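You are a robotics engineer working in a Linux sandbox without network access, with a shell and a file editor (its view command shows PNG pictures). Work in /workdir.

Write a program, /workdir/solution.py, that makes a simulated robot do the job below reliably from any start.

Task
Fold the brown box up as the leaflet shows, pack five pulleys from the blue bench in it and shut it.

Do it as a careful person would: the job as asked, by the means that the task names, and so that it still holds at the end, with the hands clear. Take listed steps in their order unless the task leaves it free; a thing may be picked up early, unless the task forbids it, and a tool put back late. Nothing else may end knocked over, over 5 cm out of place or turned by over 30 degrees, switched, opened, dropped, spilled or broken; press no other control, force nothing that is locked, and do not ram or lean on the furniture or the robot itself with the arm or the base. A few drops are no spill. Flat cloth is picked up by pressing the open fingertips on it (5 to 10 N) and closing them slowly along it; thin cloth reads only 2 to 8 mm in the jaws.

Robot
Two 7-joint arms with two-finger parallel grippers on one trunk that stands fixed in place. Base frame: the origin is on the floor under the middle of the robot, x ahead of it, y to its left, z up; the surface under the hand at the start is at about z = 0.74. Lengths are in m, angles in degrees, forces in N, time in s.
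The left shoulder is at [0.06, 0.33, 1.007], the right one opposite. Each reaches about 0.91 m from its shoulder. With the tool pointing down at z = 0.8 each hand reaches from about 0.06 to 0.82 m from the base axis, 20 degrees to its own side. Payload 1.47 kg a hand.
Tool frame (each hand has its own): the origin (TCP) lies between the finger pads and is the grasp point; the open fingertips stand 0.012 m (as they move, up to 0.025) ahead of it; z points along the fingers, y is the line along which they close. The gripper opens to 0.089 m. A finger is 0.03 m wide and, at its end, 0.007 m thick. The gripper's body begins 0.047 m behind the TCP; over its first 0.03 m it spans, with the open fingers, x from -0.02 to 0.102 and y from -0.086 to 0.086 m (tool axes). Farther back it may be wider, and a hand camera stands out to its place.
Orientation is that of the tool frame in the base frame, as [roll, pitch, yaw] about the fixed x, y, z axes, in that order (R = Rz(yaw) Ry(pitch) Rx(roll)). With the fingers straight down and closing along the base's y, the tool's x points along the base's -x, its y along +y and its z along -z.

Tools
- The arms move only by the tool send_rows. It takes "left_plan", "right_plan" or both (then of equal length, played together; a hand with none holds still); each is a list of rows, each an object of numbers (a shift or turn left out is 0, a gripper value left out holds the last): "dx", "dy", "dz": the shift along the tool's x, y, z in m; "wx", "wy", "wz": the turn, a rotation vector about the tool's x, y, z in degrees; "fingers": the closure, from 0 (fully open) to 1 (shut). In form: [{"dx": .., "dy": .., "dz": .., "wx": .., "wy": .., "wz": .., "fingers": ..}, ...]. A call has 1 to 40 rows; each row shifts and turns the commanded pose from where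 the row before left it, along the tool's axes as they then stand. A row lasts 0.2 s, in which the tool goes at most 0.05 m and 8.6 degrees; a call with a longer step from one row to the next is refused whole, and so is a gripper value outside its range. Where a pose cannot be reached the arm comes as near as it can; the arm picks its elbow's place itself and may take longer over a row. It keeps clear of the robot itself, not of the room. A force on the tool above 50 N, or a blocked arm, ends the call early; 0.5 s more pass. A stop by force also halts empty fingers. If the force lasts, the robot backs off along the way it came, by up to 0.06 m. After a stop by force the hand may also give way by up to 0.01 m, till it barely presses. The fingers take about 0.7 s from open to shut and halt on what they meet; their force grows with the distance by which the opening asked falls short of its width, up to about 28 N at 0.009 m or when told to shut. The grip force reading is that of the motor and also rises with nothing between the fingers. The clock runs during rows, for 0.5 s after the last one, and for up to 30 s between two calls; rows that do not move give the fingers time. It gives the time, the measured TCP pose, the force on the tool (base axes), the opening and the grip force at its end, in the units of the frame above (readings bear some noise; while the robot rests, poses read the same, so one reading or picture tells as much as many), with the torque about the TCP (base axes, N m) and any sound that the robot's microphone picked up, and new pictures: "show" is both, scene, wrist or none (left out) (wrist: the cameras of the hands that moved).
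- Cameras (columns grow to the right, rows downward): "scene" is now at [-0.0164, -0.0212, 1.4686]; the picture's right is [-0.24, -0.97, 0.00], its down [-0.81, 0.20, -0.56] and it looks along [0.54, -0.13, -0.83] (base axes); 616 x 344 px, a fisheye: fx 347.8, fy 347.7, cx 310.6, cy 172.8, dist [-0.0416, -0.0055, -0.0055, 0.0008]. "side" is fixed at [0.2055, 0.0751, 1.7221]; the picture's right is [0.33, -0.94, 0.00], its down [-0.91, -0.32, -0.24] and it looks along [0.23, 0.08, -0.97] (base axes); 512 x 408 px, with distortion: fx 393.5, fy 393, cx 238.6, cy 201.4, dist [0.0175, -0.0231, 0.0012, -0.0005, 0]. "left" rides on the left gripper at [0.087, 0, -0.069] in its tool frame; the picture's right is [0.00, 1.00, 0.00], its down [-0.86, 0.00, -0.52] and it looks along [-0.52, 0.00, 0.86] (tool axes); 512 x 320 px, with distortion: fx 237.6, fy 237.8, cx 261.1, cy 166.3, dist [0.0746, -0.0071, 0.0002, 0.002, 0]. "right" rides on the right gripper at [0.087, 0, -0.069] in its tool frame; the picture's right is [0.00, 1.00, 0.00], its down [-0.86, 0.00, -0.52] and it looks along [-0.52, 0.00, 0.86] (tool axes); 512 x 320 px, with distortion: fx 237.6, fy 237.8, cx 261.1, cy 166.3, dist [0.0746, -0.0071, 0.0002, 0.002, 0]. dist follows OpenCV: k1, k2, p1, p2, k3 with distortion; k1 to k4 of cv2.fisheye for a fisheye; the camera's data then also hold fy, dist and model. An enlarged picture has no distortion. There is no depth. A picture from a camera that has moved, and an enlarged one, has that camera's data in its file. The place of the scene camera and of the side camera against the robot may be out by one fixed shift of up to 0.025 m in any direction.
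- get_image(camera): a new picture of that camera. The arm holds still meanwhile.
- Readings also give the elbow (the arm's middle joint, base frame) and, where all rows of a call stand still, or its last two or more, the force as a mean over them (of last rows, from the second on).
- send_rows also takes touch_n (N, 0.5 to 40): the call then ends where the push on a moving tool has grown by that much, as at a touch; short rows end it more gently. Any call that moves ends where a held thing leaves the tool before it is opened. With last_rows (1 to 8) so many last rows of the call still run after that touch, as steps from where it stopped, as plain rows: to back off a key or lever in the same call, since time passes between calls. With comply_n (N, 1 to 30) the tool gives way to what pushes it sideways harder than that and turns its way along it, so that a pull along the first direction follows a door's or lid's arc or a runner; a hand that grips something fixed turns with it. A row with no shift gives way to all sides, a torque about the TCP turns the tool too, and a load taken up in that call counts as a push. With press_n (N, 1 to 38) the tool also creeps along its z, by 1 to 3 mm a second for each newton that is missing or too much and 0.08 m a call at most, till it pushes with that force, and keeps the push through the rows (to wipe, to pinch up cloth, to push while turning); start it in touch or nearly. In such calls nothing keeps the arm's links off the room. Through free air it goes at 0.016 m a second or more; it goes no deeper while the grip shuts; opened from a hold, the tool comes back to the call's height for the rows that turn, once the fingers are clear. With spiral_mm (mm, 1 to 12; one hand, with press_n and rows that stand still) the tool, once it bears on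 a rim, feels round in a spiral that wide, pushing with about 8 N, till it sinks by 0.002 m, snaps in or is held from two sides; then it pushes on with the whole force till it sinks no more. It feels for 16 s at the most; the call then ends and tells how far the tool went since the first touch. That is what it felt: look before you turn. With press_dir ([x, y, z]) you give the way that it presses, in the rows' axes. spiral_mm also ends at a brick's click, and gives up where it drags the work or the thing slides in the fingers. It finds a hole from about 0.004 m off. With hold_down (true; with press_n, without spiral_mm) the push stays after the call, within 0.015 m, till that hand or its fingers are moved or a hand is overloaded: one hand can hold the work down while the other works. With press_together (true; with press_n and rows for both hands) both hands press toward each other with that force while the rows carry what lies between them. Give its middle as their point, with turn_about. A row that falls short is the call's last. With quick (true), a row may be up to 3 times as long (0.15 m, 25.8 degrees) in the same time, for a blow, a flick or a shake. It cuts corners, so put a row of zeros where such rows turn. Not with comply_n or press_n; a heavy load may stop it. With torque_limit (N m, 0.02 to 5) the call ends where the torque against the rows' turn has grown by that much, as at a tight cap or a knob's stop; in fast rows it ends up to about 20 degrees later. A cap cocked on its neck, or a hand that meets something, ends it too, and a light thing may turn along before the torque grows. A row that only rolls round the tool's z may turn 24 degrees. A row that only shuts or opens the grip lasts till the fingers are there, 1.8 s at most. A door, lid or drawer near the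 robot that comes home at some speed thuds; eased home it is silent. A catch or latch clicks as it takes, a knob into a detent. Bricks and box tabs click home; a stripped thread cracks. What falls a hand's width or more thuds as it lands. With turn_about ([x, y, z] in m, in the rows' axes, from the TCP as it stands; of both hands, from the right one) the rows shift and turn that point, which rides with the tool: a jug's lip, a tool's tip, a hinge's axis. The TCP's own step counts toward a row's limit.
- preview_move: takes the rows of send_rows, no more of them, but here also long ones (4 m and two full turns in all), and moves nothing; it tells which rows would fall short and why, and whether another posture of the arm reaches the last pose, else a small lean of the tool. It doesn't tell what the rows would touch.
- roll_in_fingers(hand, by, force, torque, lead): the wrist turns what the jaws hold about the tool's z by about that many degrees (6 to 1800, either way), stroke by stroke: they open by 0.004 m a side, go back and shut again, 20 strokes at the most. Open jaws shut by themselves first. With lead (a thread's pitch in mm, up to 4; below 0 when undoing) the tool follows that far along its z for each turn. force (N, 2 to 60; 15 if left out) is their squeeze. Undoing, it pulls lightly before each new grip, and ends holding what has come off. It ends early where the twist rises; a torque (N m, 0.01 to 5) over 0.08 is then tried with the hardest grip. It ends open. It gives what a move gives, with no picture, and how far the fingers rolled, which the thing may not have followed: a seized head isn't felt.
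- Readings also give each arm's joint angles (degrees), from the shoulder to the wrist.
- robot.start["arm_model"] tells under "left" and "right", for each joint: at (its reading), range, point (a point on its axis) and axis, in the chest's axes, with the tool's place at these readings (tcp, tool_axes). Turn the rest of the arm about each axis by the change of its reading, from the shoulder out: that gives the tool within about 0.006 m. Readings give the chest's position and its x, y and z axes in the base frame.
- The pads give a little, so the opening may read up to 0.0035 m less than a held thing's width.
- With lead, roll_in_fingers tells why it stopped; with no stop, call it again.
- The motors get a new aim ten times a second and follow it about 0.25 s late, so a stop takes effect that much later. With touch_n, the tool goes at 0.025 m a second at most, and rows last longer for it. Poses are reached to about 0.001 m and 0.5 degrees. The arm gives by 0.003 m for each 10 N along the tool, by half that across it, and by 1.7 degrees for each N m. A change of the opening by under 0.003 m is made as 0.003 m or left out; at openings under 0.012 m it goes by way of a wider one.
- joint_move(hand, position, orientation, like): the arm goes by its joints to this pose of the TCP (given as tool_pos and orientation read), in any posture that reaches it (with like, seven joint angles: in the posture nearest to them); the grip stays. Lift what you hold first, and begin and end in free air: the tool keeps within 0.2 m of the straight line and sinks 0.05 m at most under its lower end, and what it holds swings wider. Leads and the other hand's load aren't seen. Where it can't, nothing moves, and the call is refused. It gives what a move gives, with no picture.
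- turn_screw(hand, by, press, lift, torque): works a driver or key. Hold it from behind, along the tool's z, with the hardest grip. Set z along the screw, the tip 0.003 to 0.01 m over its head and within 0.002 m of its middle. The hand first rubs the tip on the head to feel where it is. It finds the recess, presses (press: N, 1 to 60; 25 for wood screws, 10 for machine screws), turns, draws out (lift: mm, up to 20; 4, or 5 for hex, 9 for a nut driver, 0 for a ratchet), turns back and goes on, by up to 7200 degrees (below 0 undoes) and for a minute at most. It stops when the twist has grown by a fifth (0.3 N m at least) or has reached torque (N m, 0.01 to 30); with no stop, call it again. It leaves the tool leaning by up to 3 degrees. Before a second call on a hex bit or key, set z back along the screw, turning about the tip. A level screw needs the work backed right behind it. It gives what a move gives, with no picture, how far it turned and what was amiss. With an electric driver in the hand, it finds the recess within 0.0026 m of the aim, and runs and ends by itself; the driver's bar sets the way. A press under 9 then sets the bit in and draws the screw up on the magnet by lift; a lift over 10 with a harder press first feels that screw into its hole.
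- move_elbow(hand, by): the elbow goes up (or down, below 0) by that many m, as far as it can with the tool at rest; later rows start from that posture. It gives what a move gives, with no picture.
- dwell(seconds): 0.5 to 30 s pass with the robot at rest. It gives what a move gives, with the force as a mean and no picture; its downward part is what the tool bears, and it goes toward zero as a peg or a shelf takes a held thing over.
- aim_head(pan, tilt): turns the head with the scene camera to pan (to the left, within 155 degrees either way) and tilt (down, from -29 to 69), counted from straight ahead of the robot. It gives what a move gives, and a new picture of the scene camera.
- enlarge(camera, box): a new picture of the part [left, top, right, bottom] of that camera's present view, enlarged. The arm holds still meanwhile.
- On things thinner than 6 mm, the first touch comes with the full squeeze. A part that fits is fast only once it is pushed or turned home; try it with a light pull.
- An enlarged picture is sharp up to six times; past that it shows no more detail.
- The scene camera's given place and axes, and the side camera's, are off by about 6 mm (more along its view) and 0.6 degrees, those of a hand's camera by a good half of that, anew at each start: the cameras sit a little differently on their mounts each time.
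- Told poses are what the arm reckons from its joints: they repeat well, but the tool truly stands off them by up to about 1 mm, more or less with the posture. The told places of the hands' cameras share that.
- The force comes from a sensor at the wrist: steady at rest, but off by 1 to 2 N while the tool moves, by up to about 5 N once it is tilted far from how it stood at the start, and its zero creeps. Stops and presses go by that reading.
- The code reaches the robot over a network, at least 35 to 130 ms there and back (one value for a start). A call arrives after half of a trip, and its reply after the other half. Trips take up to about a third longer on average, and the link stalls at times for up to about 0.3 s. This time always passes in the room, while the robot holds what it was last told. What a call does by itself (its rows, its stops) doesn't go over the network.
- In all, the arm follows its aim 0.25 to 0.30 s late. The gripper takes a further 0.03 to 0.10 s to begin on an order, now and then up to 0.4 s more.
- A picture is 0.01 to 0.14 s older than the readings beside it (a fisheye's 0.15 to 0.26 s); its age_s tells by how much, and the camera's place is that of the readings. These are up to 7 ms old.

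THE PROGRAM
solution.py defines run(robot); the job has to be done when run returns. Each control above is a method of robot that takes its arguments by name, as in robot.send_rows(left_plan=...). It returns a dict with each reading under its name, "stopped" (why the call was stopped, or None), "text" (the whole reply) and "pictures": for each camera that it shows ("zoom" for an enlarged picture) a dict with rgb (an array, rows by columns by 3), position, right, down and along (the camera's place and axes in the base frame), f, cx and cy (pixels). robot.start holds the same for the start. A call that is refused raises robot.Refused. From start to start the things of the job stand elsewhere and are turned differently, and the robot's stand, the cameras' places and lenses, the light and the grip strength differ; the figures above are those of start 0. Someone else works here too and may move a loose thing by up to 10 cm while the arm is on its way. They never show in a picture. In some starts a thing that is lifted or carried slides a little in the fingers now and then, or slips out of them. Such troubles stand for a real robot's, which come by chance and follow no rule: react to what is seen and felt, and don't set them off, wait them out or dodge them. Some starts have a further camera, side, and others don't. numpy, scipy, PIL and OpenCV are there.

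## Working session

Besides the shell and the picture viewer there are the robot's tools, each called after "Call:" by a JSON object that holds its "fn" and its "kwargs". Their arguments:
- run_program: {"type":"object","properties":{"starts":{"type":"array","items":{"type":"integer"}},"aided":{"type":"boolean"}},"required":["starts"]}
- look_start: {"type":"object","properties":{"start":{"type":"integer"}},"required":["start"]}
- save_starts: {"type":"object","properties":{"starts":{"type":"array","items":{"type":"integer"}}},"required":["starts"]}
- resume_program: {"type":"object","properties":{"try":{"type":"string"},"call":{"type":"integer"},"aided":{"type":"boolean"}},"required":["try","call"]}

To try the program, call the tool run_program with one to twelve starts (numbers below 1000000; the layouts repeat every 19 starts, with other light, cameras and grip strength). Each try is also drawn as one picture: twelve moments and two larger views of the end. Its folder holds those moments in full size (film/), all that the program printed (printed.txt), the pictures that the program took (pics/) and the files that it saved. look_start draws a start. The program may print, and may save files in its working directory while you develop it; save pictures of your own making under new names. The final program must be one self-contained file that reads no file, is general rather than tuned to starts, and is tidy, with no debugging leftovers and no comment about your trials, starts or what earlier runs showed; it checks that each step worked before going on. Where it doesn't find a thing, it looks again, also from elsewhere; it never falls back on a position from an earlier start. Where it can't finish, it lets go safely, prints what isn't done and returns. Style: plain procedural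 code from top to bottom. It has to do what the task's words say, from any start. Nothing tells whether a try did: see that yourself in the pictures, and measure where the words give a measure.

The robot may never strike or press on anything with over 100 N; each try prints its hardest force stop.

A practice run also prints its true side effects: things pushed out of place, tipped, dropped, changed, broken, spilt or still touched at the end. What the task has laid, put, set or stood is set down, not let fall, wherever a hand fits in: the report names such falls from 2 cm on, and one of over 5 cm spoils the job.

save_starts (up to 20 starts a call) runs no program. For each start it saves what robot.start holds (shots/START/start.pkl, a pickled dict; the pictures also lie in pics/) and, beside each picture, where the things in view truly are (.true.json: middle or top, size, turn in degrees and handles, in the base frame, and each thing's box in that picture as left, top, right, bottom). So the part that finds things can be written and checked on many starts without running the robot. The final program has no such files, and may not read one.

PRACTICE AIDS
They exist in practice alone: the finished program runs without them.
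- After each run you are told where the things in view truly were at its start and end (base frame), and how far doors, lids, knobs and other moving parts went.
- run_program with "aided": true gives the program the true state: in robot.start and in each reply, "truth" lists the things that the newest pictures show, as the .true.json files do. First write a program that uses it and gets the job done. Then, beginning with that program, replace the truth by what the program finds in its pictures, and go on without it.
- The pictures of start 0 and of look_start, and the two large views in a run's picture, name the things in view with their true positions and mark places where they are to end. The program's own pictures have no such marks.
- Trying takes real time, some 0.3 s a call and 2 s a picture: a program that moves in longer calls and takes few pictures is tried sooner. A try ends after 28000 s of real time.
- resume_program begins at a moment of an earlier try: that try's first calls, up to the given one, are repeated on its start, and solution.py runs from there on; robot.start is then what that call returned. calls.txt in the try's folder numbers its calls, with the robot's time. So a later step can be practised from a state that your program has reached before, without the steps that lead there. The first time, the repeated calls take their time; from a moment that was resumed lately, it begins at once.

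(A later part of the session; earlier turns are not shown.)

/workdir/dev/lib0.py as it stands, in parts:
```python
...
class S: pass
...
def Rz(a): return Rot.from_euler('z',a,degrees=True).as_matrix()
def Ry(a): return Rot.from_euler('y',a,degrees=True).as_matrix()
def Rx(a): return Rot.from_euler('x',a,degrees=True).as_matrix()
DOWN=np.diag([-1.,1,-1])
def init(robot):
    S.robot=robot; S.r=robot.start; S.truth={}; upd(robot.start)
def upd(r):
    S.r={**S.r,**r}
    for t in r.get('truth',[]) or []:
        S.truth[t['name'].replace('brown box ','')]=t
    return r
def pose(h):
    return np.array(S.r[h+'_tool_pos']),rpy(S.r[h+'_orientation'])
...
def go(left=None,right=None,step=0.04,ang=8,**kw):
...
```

View /workdir/tmp/m.png

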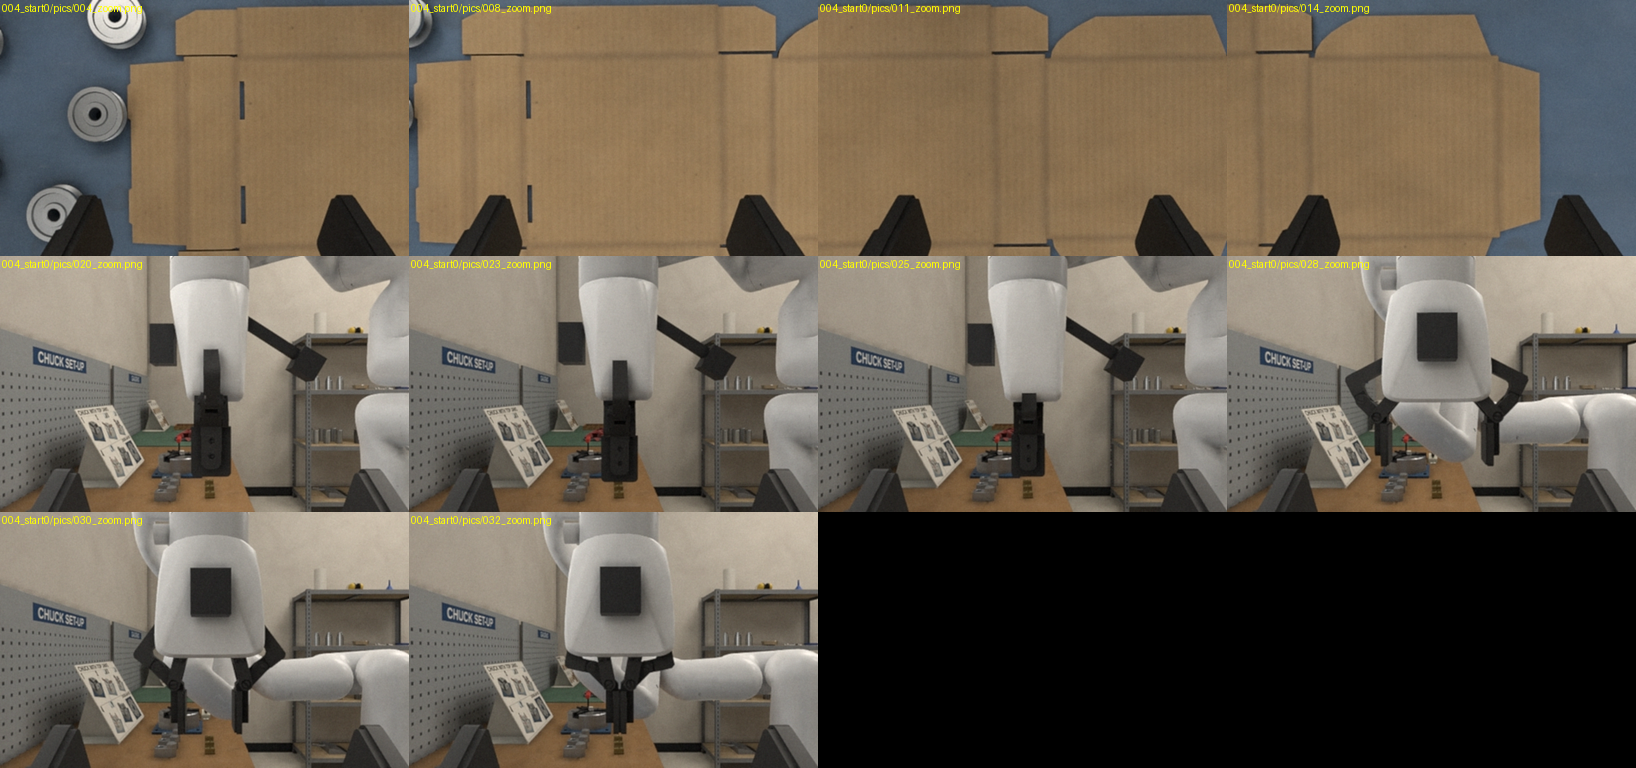

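```bash
cd /workdir; cat > tmp/camlib.py <<'E'
import numpy as np, cv2, json
from PIL import Image
def load(path):
    d=json.load(open(path.replace('.png','.json'))); d={k:(np.array(v,float) if isinstance(v,list) else v) for k,v in d.items()}
    d['rgb']=np.array(Image.open(path).convert('RGB')); return d
def project(pic,P):
    P=np.asarray(P,float); d=P-pic['position']
    x=d@pic['right'];y=d@pic['down'];z=d@pic['along']
    a=x/z;b=y/z
    if 'dist' in pic:
        k=pic['dist']
        if pic['model']=='fisheye':
            r=np.hypot(a,b)+1e-12;t=np.arctan(r);td=t*(1+k[0]*t**2+k[1]*t**4+k[2]*t**6+k[3]*t**8);a=a*td/r;b=b*td/r
        else:
            r2=a*a+b*b;s=1+k[0]*r2+k[1]*r2**2+k[4]*r2**3
            a,b=a*s+2*k[2]*a*b+k[3]*(r2+2*a*a),b*s+k[2]*(r2+2*b*b)+2*k[3]*a*b
    return np.stack([pic['f']*a+pic['cx'],pic.get('fy',pic['f'])*b+pic['cy']],-1)
def ortho(pic,o,ex,ey,xr,yr,res):
    xs=np.arange(xr[0],xr[1],res);ys=np.arange(yr[0],yr[1],res)
    X,Y=np.meshgrid(xs,ys)
    P=np.array(o)+X[...,None]*np.array(ex)+Y[...,None]*np.array(ey)
    uv=project(pic,P).astype(np.float32)
    return cv2.remap(pic['rgb'],uv[...,0],uv[...,1],cv2.INTER_CUBIC)
def grid(im,xr,yr,res,st=0.01):
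    im=im.copy();ov=im.copy()
    for k in range(int(np.ceil(xr[0]/st)),int(xr[1]/st)+1):
        x=int(round((k*st-xr[0])/res));cv2.line(ov,(x,0),(x,im.shape[0]),(255,255,255) if k%5 else (255,0,0),1)
    for k in range(int(np.ceil(yr[0]/st)),int(yr[1]/st)+1):
        y=int(round((k*st-yr[0])/res));cv2.line(ov,(0,y),(im.shape[1],y),(255,255,255) if k%5 else (255,0,0),1)
    im=cv2.addWeighted(im,0.8,ov,0.2,0)
    for k in range(int(np.ceil(xr[0]/st)),int(xr[1]/st)+1):
        if k%2==0: cv2.putText(im,str(int(round(k*st*1000))),(int((k*st-xr[0])/res)-10,10),0,0.35,(255,255,0))
    for k in range(int(np.ceil(yr[0]/st)),int(yr[1]/st)+1):
        if k%2==0: cv2.putText(im,str(int(round(k*st*1000))),(0,int((k*st-yr[0])/res)+4),0,0.35,(255,255,0))
    return im
E
cat > tmp/o1.py <<'E'
import sys; sys.path.insert(0,'tmp')
from camlib import *
a=np.radians(0.7);U=[np.cos(a),np.sin(a),0];V=[-np.sin(a),np.cos(a),0]
o=[0.4848,0.2012,0.743]
res=0.00035
parts=[]
for f,xr in (('004',(-0.22,-0.06)),('008',(-0.06,0.06)),('011',(0.06,0.2)),('014',(0.2,0.385))):
    p=load(f'runs/004_start0/pics/{f}_zoom.png')
    parts.append(ortho(p,o,V,U,xr,(-0.155,0.12),res))
im=np.hstack(parts)
Image.fromarray(grid(im,(-0.22,0.385),(-0.155,0.12),res)).save('tmp/m.png')
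parts=[]
for f in ('020','028','030','032'):
    p=load(f'runs/004_start0/pics/{f}_zoom.png')
    xr=(-0.11,0.11) if f!='032' else (-0.07,0.07);yr=(-0.17,0.04)
    parts.append(grid(ortho(p,[0.4,-0.05,1.0],[-1,0,0],[0,0,-1],xr,yr,0.00045),xr,yr,0.00045))
Image.fromarray(np.hstack(parts)).save('tmp/m2.png')
E
python3 tmp/o1.py; grep "^{" runs/004_start0/printed.txt | grep -v pulley | cut -c1-220
```

```text
{'name': 'brown box', 'centre': [0.485, 0.201, 0.741], 'size': [0.183, 0.193, 0.003], 'yaw': 1.0, 'tilt': 0, 'foot_top_z': [0.74, 0.743]}
{'name': 'brown box inside', 'top': [0.485, 0.203, 0.743], 'size': [0.156, 0.156], 'yaw': 1.0}
{'name': 'brown box left side', 'centre': [0.369, 0.2, 0.741], 'moves': 'turns', 'axis': [-0.01, 1.0, 0.0], 'pivot': [0.393, 0.2, 0.741], 'now': 0.0, 'shut_open': [90.0, 0.0]}
{'name': 'brown box inner wall', 'centre': [0.487, 0.026, 0.741], 'handles': [[0.487, 0.011, 0.741]], 'moves': 'turns', 'axis': [-1.0, -0.01, 0.0], 'pivot': [0.487, 0.05, 0.741], 'now': 0.0, 'shut_open': [90.0, 0.0]}
{'name': 'brown box left front ear', 'centre': [0.371, 0.077, 0.741], 'handles': [[0.381, 0.055, 0.741]], 'moves': 'turns', 'axis': [-1.0, -0.01, 0.0], 'pivot': [0.37, 0.107, 0.741], 'now': -0.0, 'shut_open': [90.0, 0.0]
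{'name': 'brown box front wall', 'centre': [0.486, 0.081, 0.741], 'moves': 'turns', 'axis': [-1.0, -0.01, 0.0], 'pivot': [0.486, 0.105, 0.741], 'now': -0.0, 'shut_open': [90.0, 0.0]}
{'name': 'brown box left back ear', 'centre': [0.368, 0.32, 0.741], 'handles': [[0.377, 0.341, 0.741]], 'moves': 'turns', 'axis': [1.0, 0.01, 0.0], 'pivot': [0.367, 0.293, 0.741], 'now': 0.0, 'shut_open': [90.0, 0.0]}
{'name': 'brown box back wall', 'centre': [0.483, 0.322, 0.741], 'moves': 'turns', 'axis': [1.0, 0.01, 0.0], 'pivot': [0.484, 0.298, 0.741], 'now': -0.0, 'shut_open': [90.0, 0.0]}
{'name': 'brown box wall top', 'centre': [0.487, 0.053, 0.741], 'moves': 'turns', 'axis': [-1.0, -0.01, 0.0], 'pivot': [0.487, 0.057, 0.741], 'now': -0.0, 'shut_open': [90.0, 0.0]}
{'name': 'brown box right side', 'centre': [0.601, 0.203, 0.741], 'moves': 'turns', 'axis': [0.01, -1.0, 0.0], 'pivot': [0.576, 0.202, 0.741], 'now': 0.0, 'shut_open': [90.0, 0.0]}
{'name': 'brown box right front ear', 'centre': [0.602, 0.08, 0.741], 'handles': [[0.598, 0.058, 0.741]], 'moves': 'turns', 'axis': [-1.0, -0.01, 0.0], 'pivot': [0.602, 0.11, 0.741], 'now': -0.0, 'shut_open': [90.0, 0.0]
{'name': 'brown box right back ear', 'centre': [0.599, 0.323, 0.741], 'handles': [[0.594, 0.343, 0.741]], 'moves': 'turns', 'axis': [1.0, 0.01, 0.0], 'pivot': [0.6, 0.296, 0.741], 'now': 0.0, 'shut_open': [90.0, 0.0]}
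{'name': 'brown box lid', 'centre': [0.482, 0.438, 0.741], 'moves': 'turns', 'axis': [1.0, 0.01, 0.0], 'pivot': [0.483, 0.346, 0.741], 'now': 0.0, 'shut_open': [90.0, 0.0]}
{'name': 'brown box right lid wing', 'centre': [0.588, 0.442, 0.741], 'handles': [[0.601, 0.453, 0.741]], 'moves': 'turns', 'axis': [0.01, -1.0, 0.0], 'pivot': [0.569, 0.439, 0.741], 'now': 0.0, 'shut_open': [90.0, 0.0]}
{'name': 'brown box left lid wing', 'centre': [0.376, 0.44, 0.741], 'handles': [[0.363, 0.45, 0.741]], 'moves': 'turns', 'axis': [-0.01, 1.0, 0.0], 'pivot': [0.395, 0.437, 0.741], 'now': 0.0, 'shut_open': [90.0, 0.0]}
{'name': 'brown box lid flap', 'centre': [0.481, 0.549, 0.741], 'handles': [[0.48, 0.561, 0.741]], 'moves': 'turns', 'axis': [1.0, 0.01, 0.0], 'pivot': [0.481, 0.529, 0.741], 'now': 0.0, 'shut_open': [90.0, 0.0]}
{'name': 'leaflet', 'centre': [0.779, 0.279, 0.873], 'size': [0.42, 0.193, 0.265], 'yaw': -99.0, 'tilt': 0, 'foot_top_z': [0.74, 1.005]}
```

View /workdir/tmp/m.png

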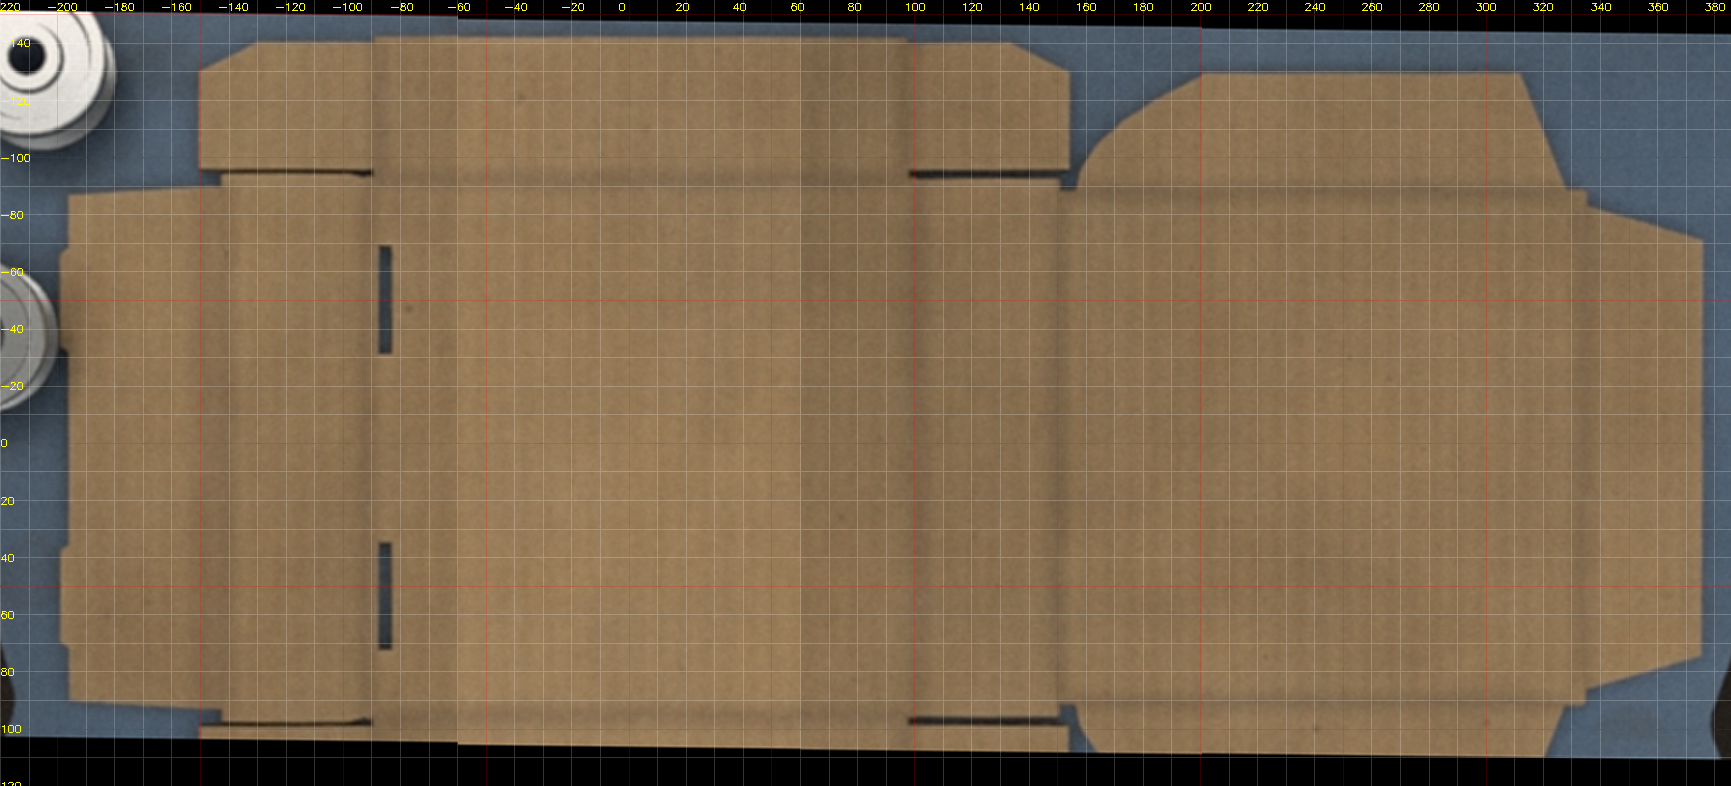

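View /workdir/tmp/m2.png

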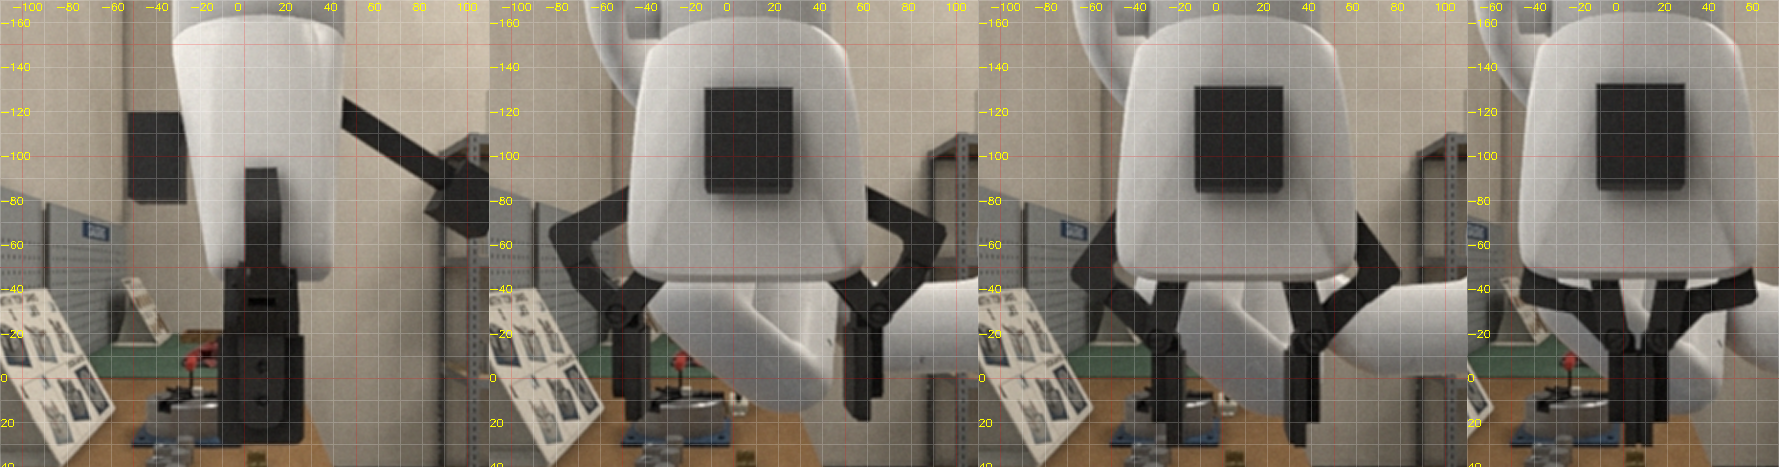

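```bash
cd /workdir
cat >> dev/lib0.py <<'E'
def boxframe():
    t=S.truth['brown box']; S.o=np.array([t['centre'][0],t['centre'][1],0.74]); S.yaw=t['yaw']; S.B=Rz(S.yaw)
def B(u,v,z): return S.o+S.B@np.array([u,v,z])
def ori(yaw=0,lu=0,lv=0):
    "hand leaning (body displaced) toward +u by lu, toward +v by lv"
    return S.B@Ry(lu)@Rx(-lv)@Rz(yaw)@DOWN
def T(u,v,z,R,f=1,tip=(0,0,0.025)):
    return (B(u,v,z)-R@np.array(tip),R,f)
def tipb(h,tip=(0,0,0.025)):
    p,R=pose(h); return S.B.T@(p+R@np.array(tip)-S.o)
def sb(tag=''):
    r=S.r
    print(tag,'t',r['time_s'],*[f"{h[0]} {np.round(tipb(h)*1000,1)} F{np.round(S.B.T@np.array(r[h+'_wrist_force']),1)}" for h in ('left','right')])
def look(tag='',cam='side'):
    upd(S.robot.get_image(camera=cam))
    new={t['name'].replace('brown box ','') for t in S.r['truth']}
    b=S.truth['brown box']
    print(tag,' '.join(f"{''.join(w[0] for w in k.split())+('' if k!='lid' else 'id')}={t['now']:.0f}" for k,t in sorted(S.truth.items()) if 'now' in t and k in new and abs(t['now'])>0),b['centre'],b['yaw'])
E
cat > dev/e2.py <<'E'
def run(robot):
    init(robot); boxframe()
    RL=ori(90,0,25); RR=ori(0,0,-10)
    go(left=[T(0,0.06,0.1,RL),T(0,0.06,0.012,RL)],right=[T(-0.165,-0.03,0.2,RR),T(-0.165,-0.03,0.1,RR)])
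    sb()
    r=upd(robot.send_rows(left_plan=[{}]*8,press_n=15,hold_down=True,press_dir=list(RL.T@[0,0,-1])));sb('hold');print(r['text'][-300:])
    RR=ori(0,0,0)
    go(right=[T(-0.165,-0.03,0.01,RR)]);sb()
    go(right=[T(-0.165,-0.03,-0.01,RR)],step=0.002,touch_n=3);sb('touch')
    upd(robot.send_rows(right_plan=[{}]*3));sb('zero')
    upd(robot.send_rows(right_plan=[dict(dz=0.003),{},{}]));sb('3 down')
    upd(robot.send_rows(right_plan=[{}]*3));sb('zero')
    upd(robot.send_rows(right_plan=[dict(dz=-0.01),{},{}]));sb('10 up')
    go(right=[T(-0.165,-0.03,0.0005,RR)]);sb()
    go(right=[T(-0.14,-0.03,0.0005,RR)],step=0.002,touch_n=3);sb('edge')
    u0=tipb('right')[0]
    look()
    for a in (10,20,30):
        go(right=[T(u0+0.049*(1-np.cos(np.radians(a)))+0.001,-0.03,0.049*np.sin(np.radians(a)),RR)],step=0.004);sb(a)
        look()
    for amax in (45,90,120,150):
        # finger face at u, tip low
        pts=[]
        for a in range(30,amax+1,15):
            a=np.radians(a)
            pts.append(T(-0.0915-0.036*np.cos(a)-0.015-0.003*np.sin(a) if a>1.5 else -0.0915-0.049*np.cos(a)-0.015-0.002,-0.03,max(0.036*np.sin(a),0.012)-(0.002 if a<1.5 else -0.003),RR))
        go(right=pts,step=0.008);sb(amax);look()
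        go(right=[T(-0.17,-0.03,0.02,RR)] if amax<=90 else [T(-0.11,-0.03,0.04,RR),T(-0.17,-0.03,0.02,RR)],step=0.02);look('released')
        upd(robot.dwell(seconds=5));look('later')
        go(right=[T(-0.165,-0.03,0.004,RR)])
E
cat dev/lib0.py dev/e2.py > solution.py
```

```text
(no output)
```

Call:
{"fn": "run_program", "kwargs": {"starts": [0], "aided": true}}

```text
start 0: the program ran to its end; ended at 68 s after 45 calls; force stops 0; side effects: parts box is still touched; picture: runs/005_start0/film.png
truly, at the start (base frame, m): brown box middle [0.485, 0.201, 0.741], turned 1.0 degrees; pulley middle [0.38, -0.144, 0.749], turned -88.0 degrees; brown box inside top [0.485, 0.203, 0.743], turned 1.0 degrees; pulley middle [0.361, -0.007, 0.749], turned -87.0 degrees; pulley middle [0.502, -0.148, 0.749], turned -13.0 degrees; pulley middle [0.45, -0.025, 0.749], turned -40.0 degrees; pulley middle [0.542, -0.063, 0.749], turned 5.0 degrees; brown box left side middle [0.369, 0.2, 0.741], turned to 0.0 degrees (shut 90.0, open 0.0); brown box inner wall middle [0.487, 0.026, 0.741], turned to 0.0 degrees (shut 90.0, open 0.0); brown box left front ear middle [0.371, 0.077, 0.741], turned to -0.0 degrees (shut 90.0, open 0.0); brown box front wall middle [0.486, 0.081, 0.741], turned to -0.0 degrees (shut 90.0, open 0.0); brown box left back ear middle [0.368, 0.32, 0.741], turned to 0.0 degrees (shut 90.0, open 0.0); brown box back wall middle [0.483, 0.322, 0.741], turned to -0.0 degrees (shut 90.0, open 0.0); brown box wall top middle [0.487, 0.053, 0.741], turned to -0.0 degrees (shut 90.0, open 0.0); brown box right side middle [0.601, 0.203, 0.741], turned to 0.0 degrees (shut 90.0, open 0.0); brown box right front ear middle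 [0.602, 0.08, 0.741], turned to -0.0 degrees (shut 90.0, open 0.0)
truly, at the end (base frame, m): brown box middle [0.488, 0.202, 0.741], turned 1.0 degrees; pulley middle [0.38, -0.144, 0.749], turned -88.0 degrees; brown box inside top [0.488, 0.203, 0.743], turned 1.0 degrees; pulley middle [0.361, -0.007, 0.749], turned -87.0 degrees; pulley middle [0.502, -0.148, 0.749], turned -13.0 degrees; pulley middle [0.45, -0.025, 0.749], turned -40.0 degrees; pulley middle [0.542, -0.063, 0.749], turned 5.0 degrees; brown box back wall middle [0.486, 0.322, 0.741], turned to 0.0 degrees (shut 90.0, open 0.0); brown box left side middle [0.372, 0.2, 0.741], turned to 0.0 degrees (shut 90.0, open 0.0); brown box left front ear middle [0.374, 0.078, 0.742], turned to 0.0 degrees (shut 90.0, open 0.0); brown box right back ear middle [0.601, 0.323, 0.742], turned to 0.0 degrees (shut 90.0, open 0.0); brown box left back ear middle [0.371, 0.32, 0.742], turned to 0.0 degrees (shut 90.0, open 0.0); brown box right side middle [0.603, 0.203, 0.742], turned to 0.0 degrees (shut 90.0, open 0.0); brown box lid middle [0.484, 0.438, 0.741], turned to -0.0 degrees (shut 90.0, open 0.0); brown box front wall middle [0.489, 0.081, 0.742], turned to -0.0 degrees (shut 90.0, open 0.0); brown box right lid wing middle [0.59, 0.443, 0.742], turned to 0.0 degrees (shut 90.0, open 0.0)
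truly, parts that move: brown box left side turns from 90 (shut) to 0 (open) degrees: 0 at the start, 0 to 0 on the way, 0 at the end; brown box inner wall turns from 90 (shut) to 0 (open) degrees: 0 at the start, 0 to 0 on the way, 0 at the end; brown box left front ear turns from 90 (shut) to 0 (open) degrees: -0 at the start, -0 to -0 on the way, 0 at the end; brown box front wall turns from 90 (shut) to 0 (open) degrees: -0 at the start, -0 to -0 on the way, -0 at the end; brown box left back ear turns from 90 (shut) to 0 (open) degrees: 0 at the start, 0 to 0 on the way, 0 at the end; brown box back wall turns from 90 (shut) to 0 (open) degrees: -0 at the start, -0 to -0 on the way, 0 at the end; brown box wall top turns from 90 (shut) to 0 (open) degrees: -0 at the start, -0 to -0 on the way, -0 at the end; brown box right side turns from 90 (shut) to 0 (open) degrees: 0 at the start, 0 to 0 on the way, 0 at the end
2] F[ 0.1 -0.   0.2]
t angles: [51.7, 18.2, 9.5, 114.3, 3.7, 39.2, -122.9]
right_elbow: [0.14, -0.2141, 1.269]
left joints allow a turn about the tool's z of: [40.0, -230.0]
chest position: [-0.0002, -0.0, 1.0069]
chest axes: [[1.0, 0.0, 0.0003], [0.0, 1.0, 0.0002], [-0.0003, -0.0002, 1.0]]
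head pan, tilt: [-13.9, 56.1]
 t 7.2 l [ 0.4 60.6  8.3] F[-4.7 -0.3 15.7] r [-165.3  -29.5   10.3] F[0.2 0.3 0.3]
STOP stopped in row 9 (right hand): the force on the tool changed by as much as was asked; the commanded pose now lies on the row's line, as far along as the tool got
touch t 9.6 l [ 0.5 60.6  8.3] F[-3.9 -0.2 14.9] r [-165.7  -29.8   -0.8] F[ 0.1 -0.1 -0.1]
zero t 10.8 l [ 0.6 60.6  8.3] F[-3.7 -0.3 14.9] r [-165.6  -29.8   -0.7] F[-0.  -0.1 -0.1]
3 down t 12.1 l [ 0.8 60.6  8.3] F[-3.4 -0.3 14.4] r [-165.4  -29.6   -0.9] F[-1.5 -2.   5.1]
zero t 13.3 l [ 0.8 60.6  8.3] F[-3.2 -0.4 14.7] r [-165.4  -29.6   -0.9] F[-1.5 -2.1  5.2]
10 up t 14.6 l [ 0.9 60.6  8.3] F[-3.3 -0.4 14.7] r [-164.6  -30.3    6. ] F[ 0.1 -0.  -0.1]
 t 15.4 l [ 0.9 60.6  8.3] F[-3.2 -0.3 14.4] r [-165.2  -29.7    0.5] F[ 0.   0.  -0.3]
STOP stopped in row 9 (right hand): the force on the tool changed by as much as was asked; the commanded pose now lies on the row's line, as far along as the tool got
edge t 17.9 l [ 1.6 61.1  8.3] F[-2.2  0.2 14.1] r [-153.5  -29.8    0.4] F[ 0.2 -0.   0. ]
  [0.487, 0.202, 0.741] 1.0
10 t 19.2 l [ 1.6 61.1  8.3] F[-1.8  0.2 14.1] r [-151.7  -29.6    9.1] F[ 0.2 -0.1 -0.2]
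  [0.487, 0.202, 0.741] 1.0
20 t 20.5 l [ 1.7 61.1  8.3] F[-3.2  0.4 16.6] r [-150.1  -30.6   16. ] F[0.  0.1 0. ]
  [0.487, 0.202, 0.741] 1.0
30 t 21.9 l [ 1.7 61.   8.3] F[-2.   0.2 14.1] r [-145.1  -29.6   24.7] F[0.  0.2 0. ]
  [0.487, 0.202, 0.741] 1.0
45 t 23.5 l [ 1.7 61.   8.3] F[-2.   0.  13.9] r [-143.7  -30.1   23.3] F[ 0.1  0.2 -0.2]
  [0.487, 0.202, 0.741] 1.0
released  [0.487, 0.202, 0.741] 1.0
later  [0.487, 0.202, 0.741] 1.0
90 t 34.2 l [ 1.9 61.   8.3] F[-2.2  0.1 14.2] r [-109.9  -29.1   38.7] F[ 0.   0.2 -0.1]
  [0.487, 0.202, 0.741] 1.0
released  [0.487, 0.202, 0.741] 1.0
later  [0.487, 0.202, 0.741] 1.0
120 t 46.1 l [ 2.1 60.9  8.3] F[-2.1  0.1 14.4] r [-91.8 -31.3  33.1] F[ 0.   0.2 -0.1]
  [0.487, 0.202, 0.741] 1.0
released  [0.487, 0.202, 0.741] 1.0
later  [0.487, 0.202, 0.741] 1.0
150 t 59.0 l [ 2.2 60.9  8.3] F[-2.4  0.  14.5] r [-77.  -31.   20.6] F[0.  0.3 0. ]
  [0.487, 0.202, 0.741] 1.0
released  [0.488, 0.202, 0.741] 1.0
later  [0.488, 0.202, 0.741] 1.0
```

```bash
cd /workdir; cat > dev/lib0.py <<'E'
import numpy as np, pickle, os, math
from scipy.spatial.transform import Rotation as Rot
np.set_printoptions(precision=4,suppress=True,linewidth=200)
class S: pass
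def rpy(o): return Rot.from_euler('xyz',o,degrees=True).as_matrix()
def Rz(a): return Rot.from_euler('z',a,degrees=True).as_matrix()
def Ry(a): return Rot.from_euler('y',a,degrees=True).as_matrix()
def Rx(a): return Rot.from_euler('x',a,degrees=True).as_matrix()
DOWN=np.diag([-1.,1,-1])
TIP=(0,0,0.0243)
def init(robot):
    S.robot=robot; S.r=robot.start; S.truth={}; upd(robot.start); S.cmd={}
    sync('left');sync('right')
def upd(r):
    S.r={**S.r,**r}
    for t in r.get('truth',[]) or []:
        S.truth[t['name'].replace('brown box ','')]=t
    return r
def pose(h):
    return np.array(S.r[h+'_tool_pos']),rpy(S.r[h+'_orientation'])
def force(h): return np.array(S.r[h+'_wrist_force'])
def sync(h,loaded=False):
    p,R=pose(h)
    if loaded: p=p-R@(np.array([0.00015,0.00015,0.0003])*(R.T@force(h)))
    S.cmd[h]=(p,R)
def seg_n(p0,R0,p1,R1,step,ang):
    return max(1,int(math.ceil(np.linalg.norm(p1-p0)/step-1e-6)),int(math.ceil(np.degrees(Rot.from_matrix(R0.T@R1).magnitude())/ang-1e-6)))
def rows_to(p,R,targets,ns):
    rows=[]
    for (p1,R1,f),n in zip(targets,ns):
        w=Rot.from_matrix(R.T@R1).as_rotvec()/n; d=(p1-p)/n
        for i in range(n):
            dl=R.T@d; wd=np.degrees(w)
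            row=dict(dx=dl[0],dy=dl[1],dz=dl[2],wx=wd[0],wy=wd[1],wz=wd[2])
            if f is not None: row['fingers']=f
            rows.append({k:float(v) for k,v in row.items()})
            R=R@Rot.from_rotvec(w).as_matrix(); p=p+d
    return rows
def go(left=None,right=None,step=0.04,ang=8,**kw):
    T={h:t for h,t in (('left',left),('right',right)) if t}
    n=len(next(iter(T.values())))
    ns=[1]*n
    for h,t in T.items():
        p,R=S.cmd[h]
        for i,(p1,R1,f) in enumerate(t):
            ns[i]=max(ns[i],seg_n(p,R,np.array(p1),R1,step,ang)); p,R=np.array(p1),R1
    rows={h+'_plan':rows_to(*S.cmd[h],[(np.array(a,float),b,c) for a,b,c in t],ns) for h,t in T.items()}
    for k in range(0,sum(ns),40):
        r=upd(S.robot.send_rows(**{h:v[k:k+40] for h,v in rows.items()},**kw))
        if r['stopped']:
            if 'as much as was asked' not in r['stopped']: print('STOP',r['stopped'])
            break
    for h,t in T.items():
        if r['stopped'] or 'press_n' in kw or 'comply_n' in kw: sync(h,True)
        else:
            S.cmd[h]=(np.array(t[-1][0],float),t[-1][1])
            e=np.linalg.norm(pose(h)[0]-S.cmd[h][0]); ea=np.degrees(Rot.from_matrix(pose(h)[1].T@S.cmd[h][1]).magnitude())
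            if e>0.006 or ea>3: print('OFF',h,round(e,4),round(ea,1),S.r[h+'_joint angles'],[l for l in r['text'].split('\n') if ':' not in l[:30]])
    return r
def G(h,t,**kw): return go(**{h:t},**kw)
def press(h,n,d=(0,0,-1),rows=6,**kw):
    R=S.cmd[h][1]
    r=upd(S.robot.send_rows(**{h+'_plan':[{}]*rows},press_n=n,press_dir=[float(x) for x in R.T@S.B@np.array(d,float)],**kw)); sync(h,True); return r
def boxframe():
    t=S.truth['brown box']; S.o=np.array([t['centre'][0],t['centre'][1],0.74]); S.yaw=t['yaw']; S.B=Rz(S.yaw)
def B(u,v,z): return S.o+S.B@np.array([u,v,z])
def ori(yaw=0,lu=0,lv=0):
    "hand leaning (body displaced) toward +u by lu, toward +v by lv"
    return S.B@Ry(lu)@Rx(-lv)@Rz(yaw)@DOWN
def T(u,v,z,R,f=1,tip=TIP):
    return (B(u,v,z)-R@np.array(tip),R,f)
def tipb(h,tip=TIP):
    p,R=pose(h); return S.B.T@(p+R@np.array(tip)-S.o)
def sb(tag=''):
    r=S.r
    print(tag,'t',r['time_s'],*[f"{h[0]} {np.round(tipb(h)*1000,1)} F{np.round(S.B.T@force(h),1)}" for h in ('left','right')],r.get('sound',''))
def look(tag='',cam='side'):
    new=set()
    for c in cam.split(','):
        upd(S.robot.get_image(camera=c))
        new|={t['name'].replace('brown box ','') for t in S.r['truth']}
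    b=S.truth['brown box']
    print(tag,' '.join(f"{''.join(w[0] for w in k.split())+('' if k!='lid' else 'id')}={t['now']:.0f}" for k,t in sorted(S.truth.items()) if 'now' in t and k in new and abs(t['now'])>0),b['centre'],b['yaw'])
def sd(a): return math.sin(math.radians(a))
def cd(a): return math.cos(math.radians(a))
E
cat > dev/e2.py <<'E'
def run(robot):
    init(robot); boxframe()
    RL=ori(90,0,15); RR=ori(0,0,0)
    go(left=[T(0,0.06,0.1,RL),T(0,0.06,0.008,RL)],right=[T(-0.165,-0.05,0.2,RR),T(-0.165,-0.05,0.05,RR)])
    press('left',25,hold_down=True);sb('hold')
    go(right=[T(-0.16,-0.05,0.0005,RR)],step=0.02);sb()
    go(right=[T(-0.14,-0.05,0.0005,RR)],step=0.002,touch_n=2);sb('edge')
    press('right',4,(1,0,0));sb('press')
    u0=tipb('right')[0]
    go(right=[T(u0+0.001,-0.05,0.012,RR)],step=0.002,press_n=4,press_dir=[-1,0,0]);sb('lift');look()
    for amax in (45,90,120,150):
        # finger face at u, tip low
        pts=[]
        for a in range(30,amax+1,15):
            a=np.radians(a)
            pts.append(T(-0.0915-0.036*np.cos(a)-0.015-0.003*np.sin(a) if a>1.5 else -0.0915-0.049*np.cos(a)-0.015-0.002,-0.05,max(0.036*np.sin(a),0.012)-(0.002 if a<1.5 else -0.003),RR))
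        go(right=pts,step=0.008);sb(amax);look()
        go(right=[T(-0.17,-0.05,0.02,RR)] if amax<=90 else [T(-0.11,-0.05,0.04,RR),T(-0.17,-0.05,0.02,RR)],step=0.02);look('released')
        upd(robot.dwell(seconds=5));look('later')
        go(right=[T(-0.165,-0.05,0.002,RR)])
E
cat dev/lib0.py dev/e2.py > solution.py
```

```text
(no output)
```

Call:
{"fn": "run_program", "kwargs": {"starts": [0], "aided": true}}

```text
start 0: the program ran to its end; ended at 58 s after 35 calls; force stops 0; side effects: parts box is still touched; picture: runs/006_start0/film.png
truly, at the start (base frame, m): brown box middle [0.485, 0.201, 0.741], turned 1.0 degrees; pulley middle [0.38, -0.144, 0.749], turned -88.0 degrees; brown box inside top [0.485, 0.203, 0.743], turned 1.0 degrees; pulley middle [0.361, -0.007, 0.749], turned -87.0 degrees; pulley middle [0.502, -0.148, 0.749], turned -13.0 degrees; pulley middle [0.45, -0.025, 0.749], turned -40.0 degrees; pulley middle [0.542, -0.063, 0.749], turned 5.0 degrees; brown box left side middle [0.369, 0.2, 0.741], turned to 0.0 degrees (shut 90.0, open 0.0); brown box inner wall middle [0.487, 0.026, 0.741], turned to 0.0 degrees (shut 90.0, open 0.0); brown box left front ear middle [0.371, 0.077, 0.741], turned to -0.0 degrees (shut 90.0, open 0.0); brown box front wall middle [0.486, 0.081, 0.741], turned to -0.0 degrees (shut 90.0, open 0.0); brown box left back ear middle [0.368, 0.32, 0.741], turned to 0.0 degrees (shut 90.0, open 0.0); brown box back wall middle [0.483, 0.322, 0.741], turned to -0.0 degrees (shut 90.0, open 0.0); brown box wall top middle [0.487, 0.053, 0.741], turned to -0.0 degrees (shut 90.0, open 0.0); brown box right side middle [0.601, 0.203, 0.741], turned to 0.0 degrees (shut 90.0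, open 0.0); brown box right front ear middle [0.602, 0.08, 0.741], turned to -0.0 degrees (shut 90.0, open 0.0)
truly, at the end (base frame, m): brown box middle [0.49, 0.202, 0.741], turned 1.0 degrees; pulley middle [0.38, -0.144, 0.749], turned -88.0 degrees; brown box inside top [0.49, 0.204, 0.743], turned 1.0 degrees; pulley middle [0.361, -0.007, 0.749], turned -87.0 degrees; pulley middle [0.502, -0.148, 0.749], turned -13.0 degrees; pulley middle [0.45, -0.025, 0.749], turned -40.0 degrees; pulley middle [0.542, -0.063, 0.749], turned 5.0 degrees; brown box back wall middle [0.488, 0.323, 0.741], turned to 0.0 degrees (shut 90.0, open 0.0); brown box left side middle [0.374, 0.2, 0.742], turned to 1.3 degrees (shut 90.0, open 0.0); brown box left front ear middle [0.376, 0.078, 0.742], turned to 0.0 degrees (shut 90.0, open 0.0); brown box right back ear middle [0.603, 0.324, 0.742], turned to 0.0 degrees (shut 90.0, open 0.0); brown box left back ear middle [0.373, 0.32, 0.742], turned to 0.0 degrees (shut 90.0, open 0.0); brown box right side middle [0.606, 0.204, 0.742], turned to 0.0 degrees (shut 90.0, open 0.0); brown box lid middle [0.486, 0.438, 0.741], turned to -0.0 degrees (shut 90.0, open 0.0); brown box front wall middle [0.492, 0.081, 0.742], turned to -0.0 degrees (shut 90.0, open 0.0); brown box wall top middle [0.492, 0.054, 0.741], turned to 0.0 degrees (shut 90.0, open 0.0)
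truly, parts that move: brown box left side turns from 90 (shut) to 0 (open) degrees: 0 at the start, 0 to 1.3 on the way, 1.3 at the end; brown box inner wall turns from 90 (shut) to 0 (open) degrees: 0 at the start, 0 to 0 on the way, -0 at the end; brown box left front ear turns from 90 (shut) to 0 (open) degrees: -0 at the start, -0 to -0 on the way, 0 at the end; brown box front wall turns from 90 (shut) to 0 (open) degrees: -0 at the start, -0 to -0 on the way, -0 at the end; brown box left back ear turns from 90 (shut) to 0 (open) degrees: 0 at the start, 0 to 0 on the way, 0 at the end; brown box back wall turns from 90 (shut) to 0 (open) degrees: -0 at the start, -0 to -0 on the way, 0 at the end; brown box wall top turns from 90 (shut) to 0 (open) degrees: -0 at the start, -0 to -0 on the way, 0 at the end; brown box right side turns from 90 (shut) to 0 (open) degrees: 0 at the start, 0 to 0 on the way, 0 at the end
hold t 5.7 l [ 1.4 60.6  6.3] F[-8.9 -1.  25.6] r [-165.4  -50.5   51.1] F[0. 0. 0.] 
 t 6.9 l [ 1.5 60.6  6.3] F[-8.5 -1.3 25.9] r [-160.   -49.7    1.6] F[ 0.1  0.3 -0.2] 
edge t 8.7 l [ 2.7 61.1  6.3] F[-6.4 -0.9 24.5] r [-153.6  -50.5    0.9] F[0.  0.1 0. ] 
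press t 10.6 l [ 3.5 61.   6.1] F[-6.  -0.5 26. ] r [-150.7  -50.2    0.9] F[-3.6 -0.3  0.7] 
lift t 12.4 l [ 3.8 61.1  6.1] F[-5.5 -0.4 26.3] r [-144.3  -50.3   12.7] F[ 0.1  0.1 -0.2] 
 ls=1 [0.489, 0.202, 0.741] 1.0
45 t 13.8 l [ 3.9 61.1  6.1] F[-5.4 -0.6 25.8] r [-143.   -50.1   23. ] F[-0.1  0.1 -0.1] 
 ls=1 [0.489, 0.202, 0.741] 1.0
released ls=1 [0.489, 0.202, 0.741] 1.0
later ls=1 [0.489, 0.202, 0.741] 1.0
90 t 24.5 l [ 4.5 61.   6.2] F[-4.3 -0.7 25.4] r [-109.1  -49.5   39.1] F[-0.2  0.2 -0.2] 
 ls=1 [0.489, 0.202, 0.741] 1.0
released ls=1 [0.489, 0.202, 0.741] 1.0
later ls=1 [0.489, 0.202, 0.741] 1.0
120 t 36.7 l [ 4.9 61.2  6.3] F[-3.4 -0.3 24.7] r [-90.6 -50.4  33.8] F[-0.2  0.1  0.1] 
 ls=1 [0.49, 0.202, 0.741] 1.0
released ls=1 [0.49, 0.202, 0.741] 1.0
later ls=1 [0.49, 0.202, 0.741] 1.0
150 t 49.6 l [ 5.1 61.4  6.3] F[-2.6 -0.6 24.2] r [-76.2 -49.5  21.6] F[0.1 0.3 0. ] 
 ls=1 [0.49, 0.202, 0.741] 1.0
released ls=1 [0.49, 0.202, 0.741] 1.0
later ls=1 [0.49, 0.202, 0.741] 1.0
```

```bash
cd /workdir; cat >> dev/lib0.py <<'E'
def shift(h,d,f=None,**kw):
    p,R=S.cmd[h]; return G(h,[(p+S.B@np.array(d,float),R,f)],**kw)
def hold(h,u,v,R,n=20,f=1,tip=TIP):
    G(h,[T(u,v,0.06,R,f,tip),T(u,v,0.009,R,f,tip)])
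    press(h,n)
    F=S.B.T@force(h)
    shift(h,[F[0]*0.00025,F[1]*0.00025,0])
E
cat > dev/e2.py <<'E'
def run(robot):
    init(robot); boxframe()
    RL=ori(90,0,15)
    hold('left',0,0.06,RL,25);sb('hold')
    for name,RR,f,tip in (('narrow',ori(0),1,(-0.015,0,0.0243)),('outer',ori(-90),1,(0,0.007,0.0243)),('pad',ori(-90),0,(0,-0.0444,0.0115))):
        if name=='outer' and (S.B.T@RR@[0,1,0])[0]<0: tip=(0,-0.007,0.0243)
        if name=='pad' and (S.B.T@RR@[0,1,0])[0]<0: tip=(0,0.0444,0.0115)
        h='right'
        G(h,[T(-0.15,-0.05,0.06,RR,f,tip)]*3+[T(-0.15,-0.05,0.008,RR,f,tip)])
        G(h,[T(-0.15,-0.05,-0.004,RR,f,tip)],step=0.002,touch_n=2);print(name,'table',tipb(h,tip))
        shift(h,[0,0,0.0003])
        shift(h,[0.02,0,0],step=0.002,touch_n=2);print('edge',tipb(h,tip))
        press(h,7,(1,0,0));sb('press')
        for i in range(6):
            shift(h,[0,0,0.001]);print(np.round(tipb(h,tip)*1000,1),S.B.T@force(h))
        look();print(S.truth['left side']['now'])
        shift(h,[-0.01,0,0]);shift(h,[0,0,0.03]);look();print(S.truth['left side']['now'])
        if name!='pad':
            G(h,[T(-0.125,-0.05,0.04,RR),T(-0.125,-0.05,0.003,RR),T(-0.125,-0.05,0.04,RR)],step=0.02)
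E
cat dev/lib0.py dev/e2.py > solution.py
```

```text
(no output)
```

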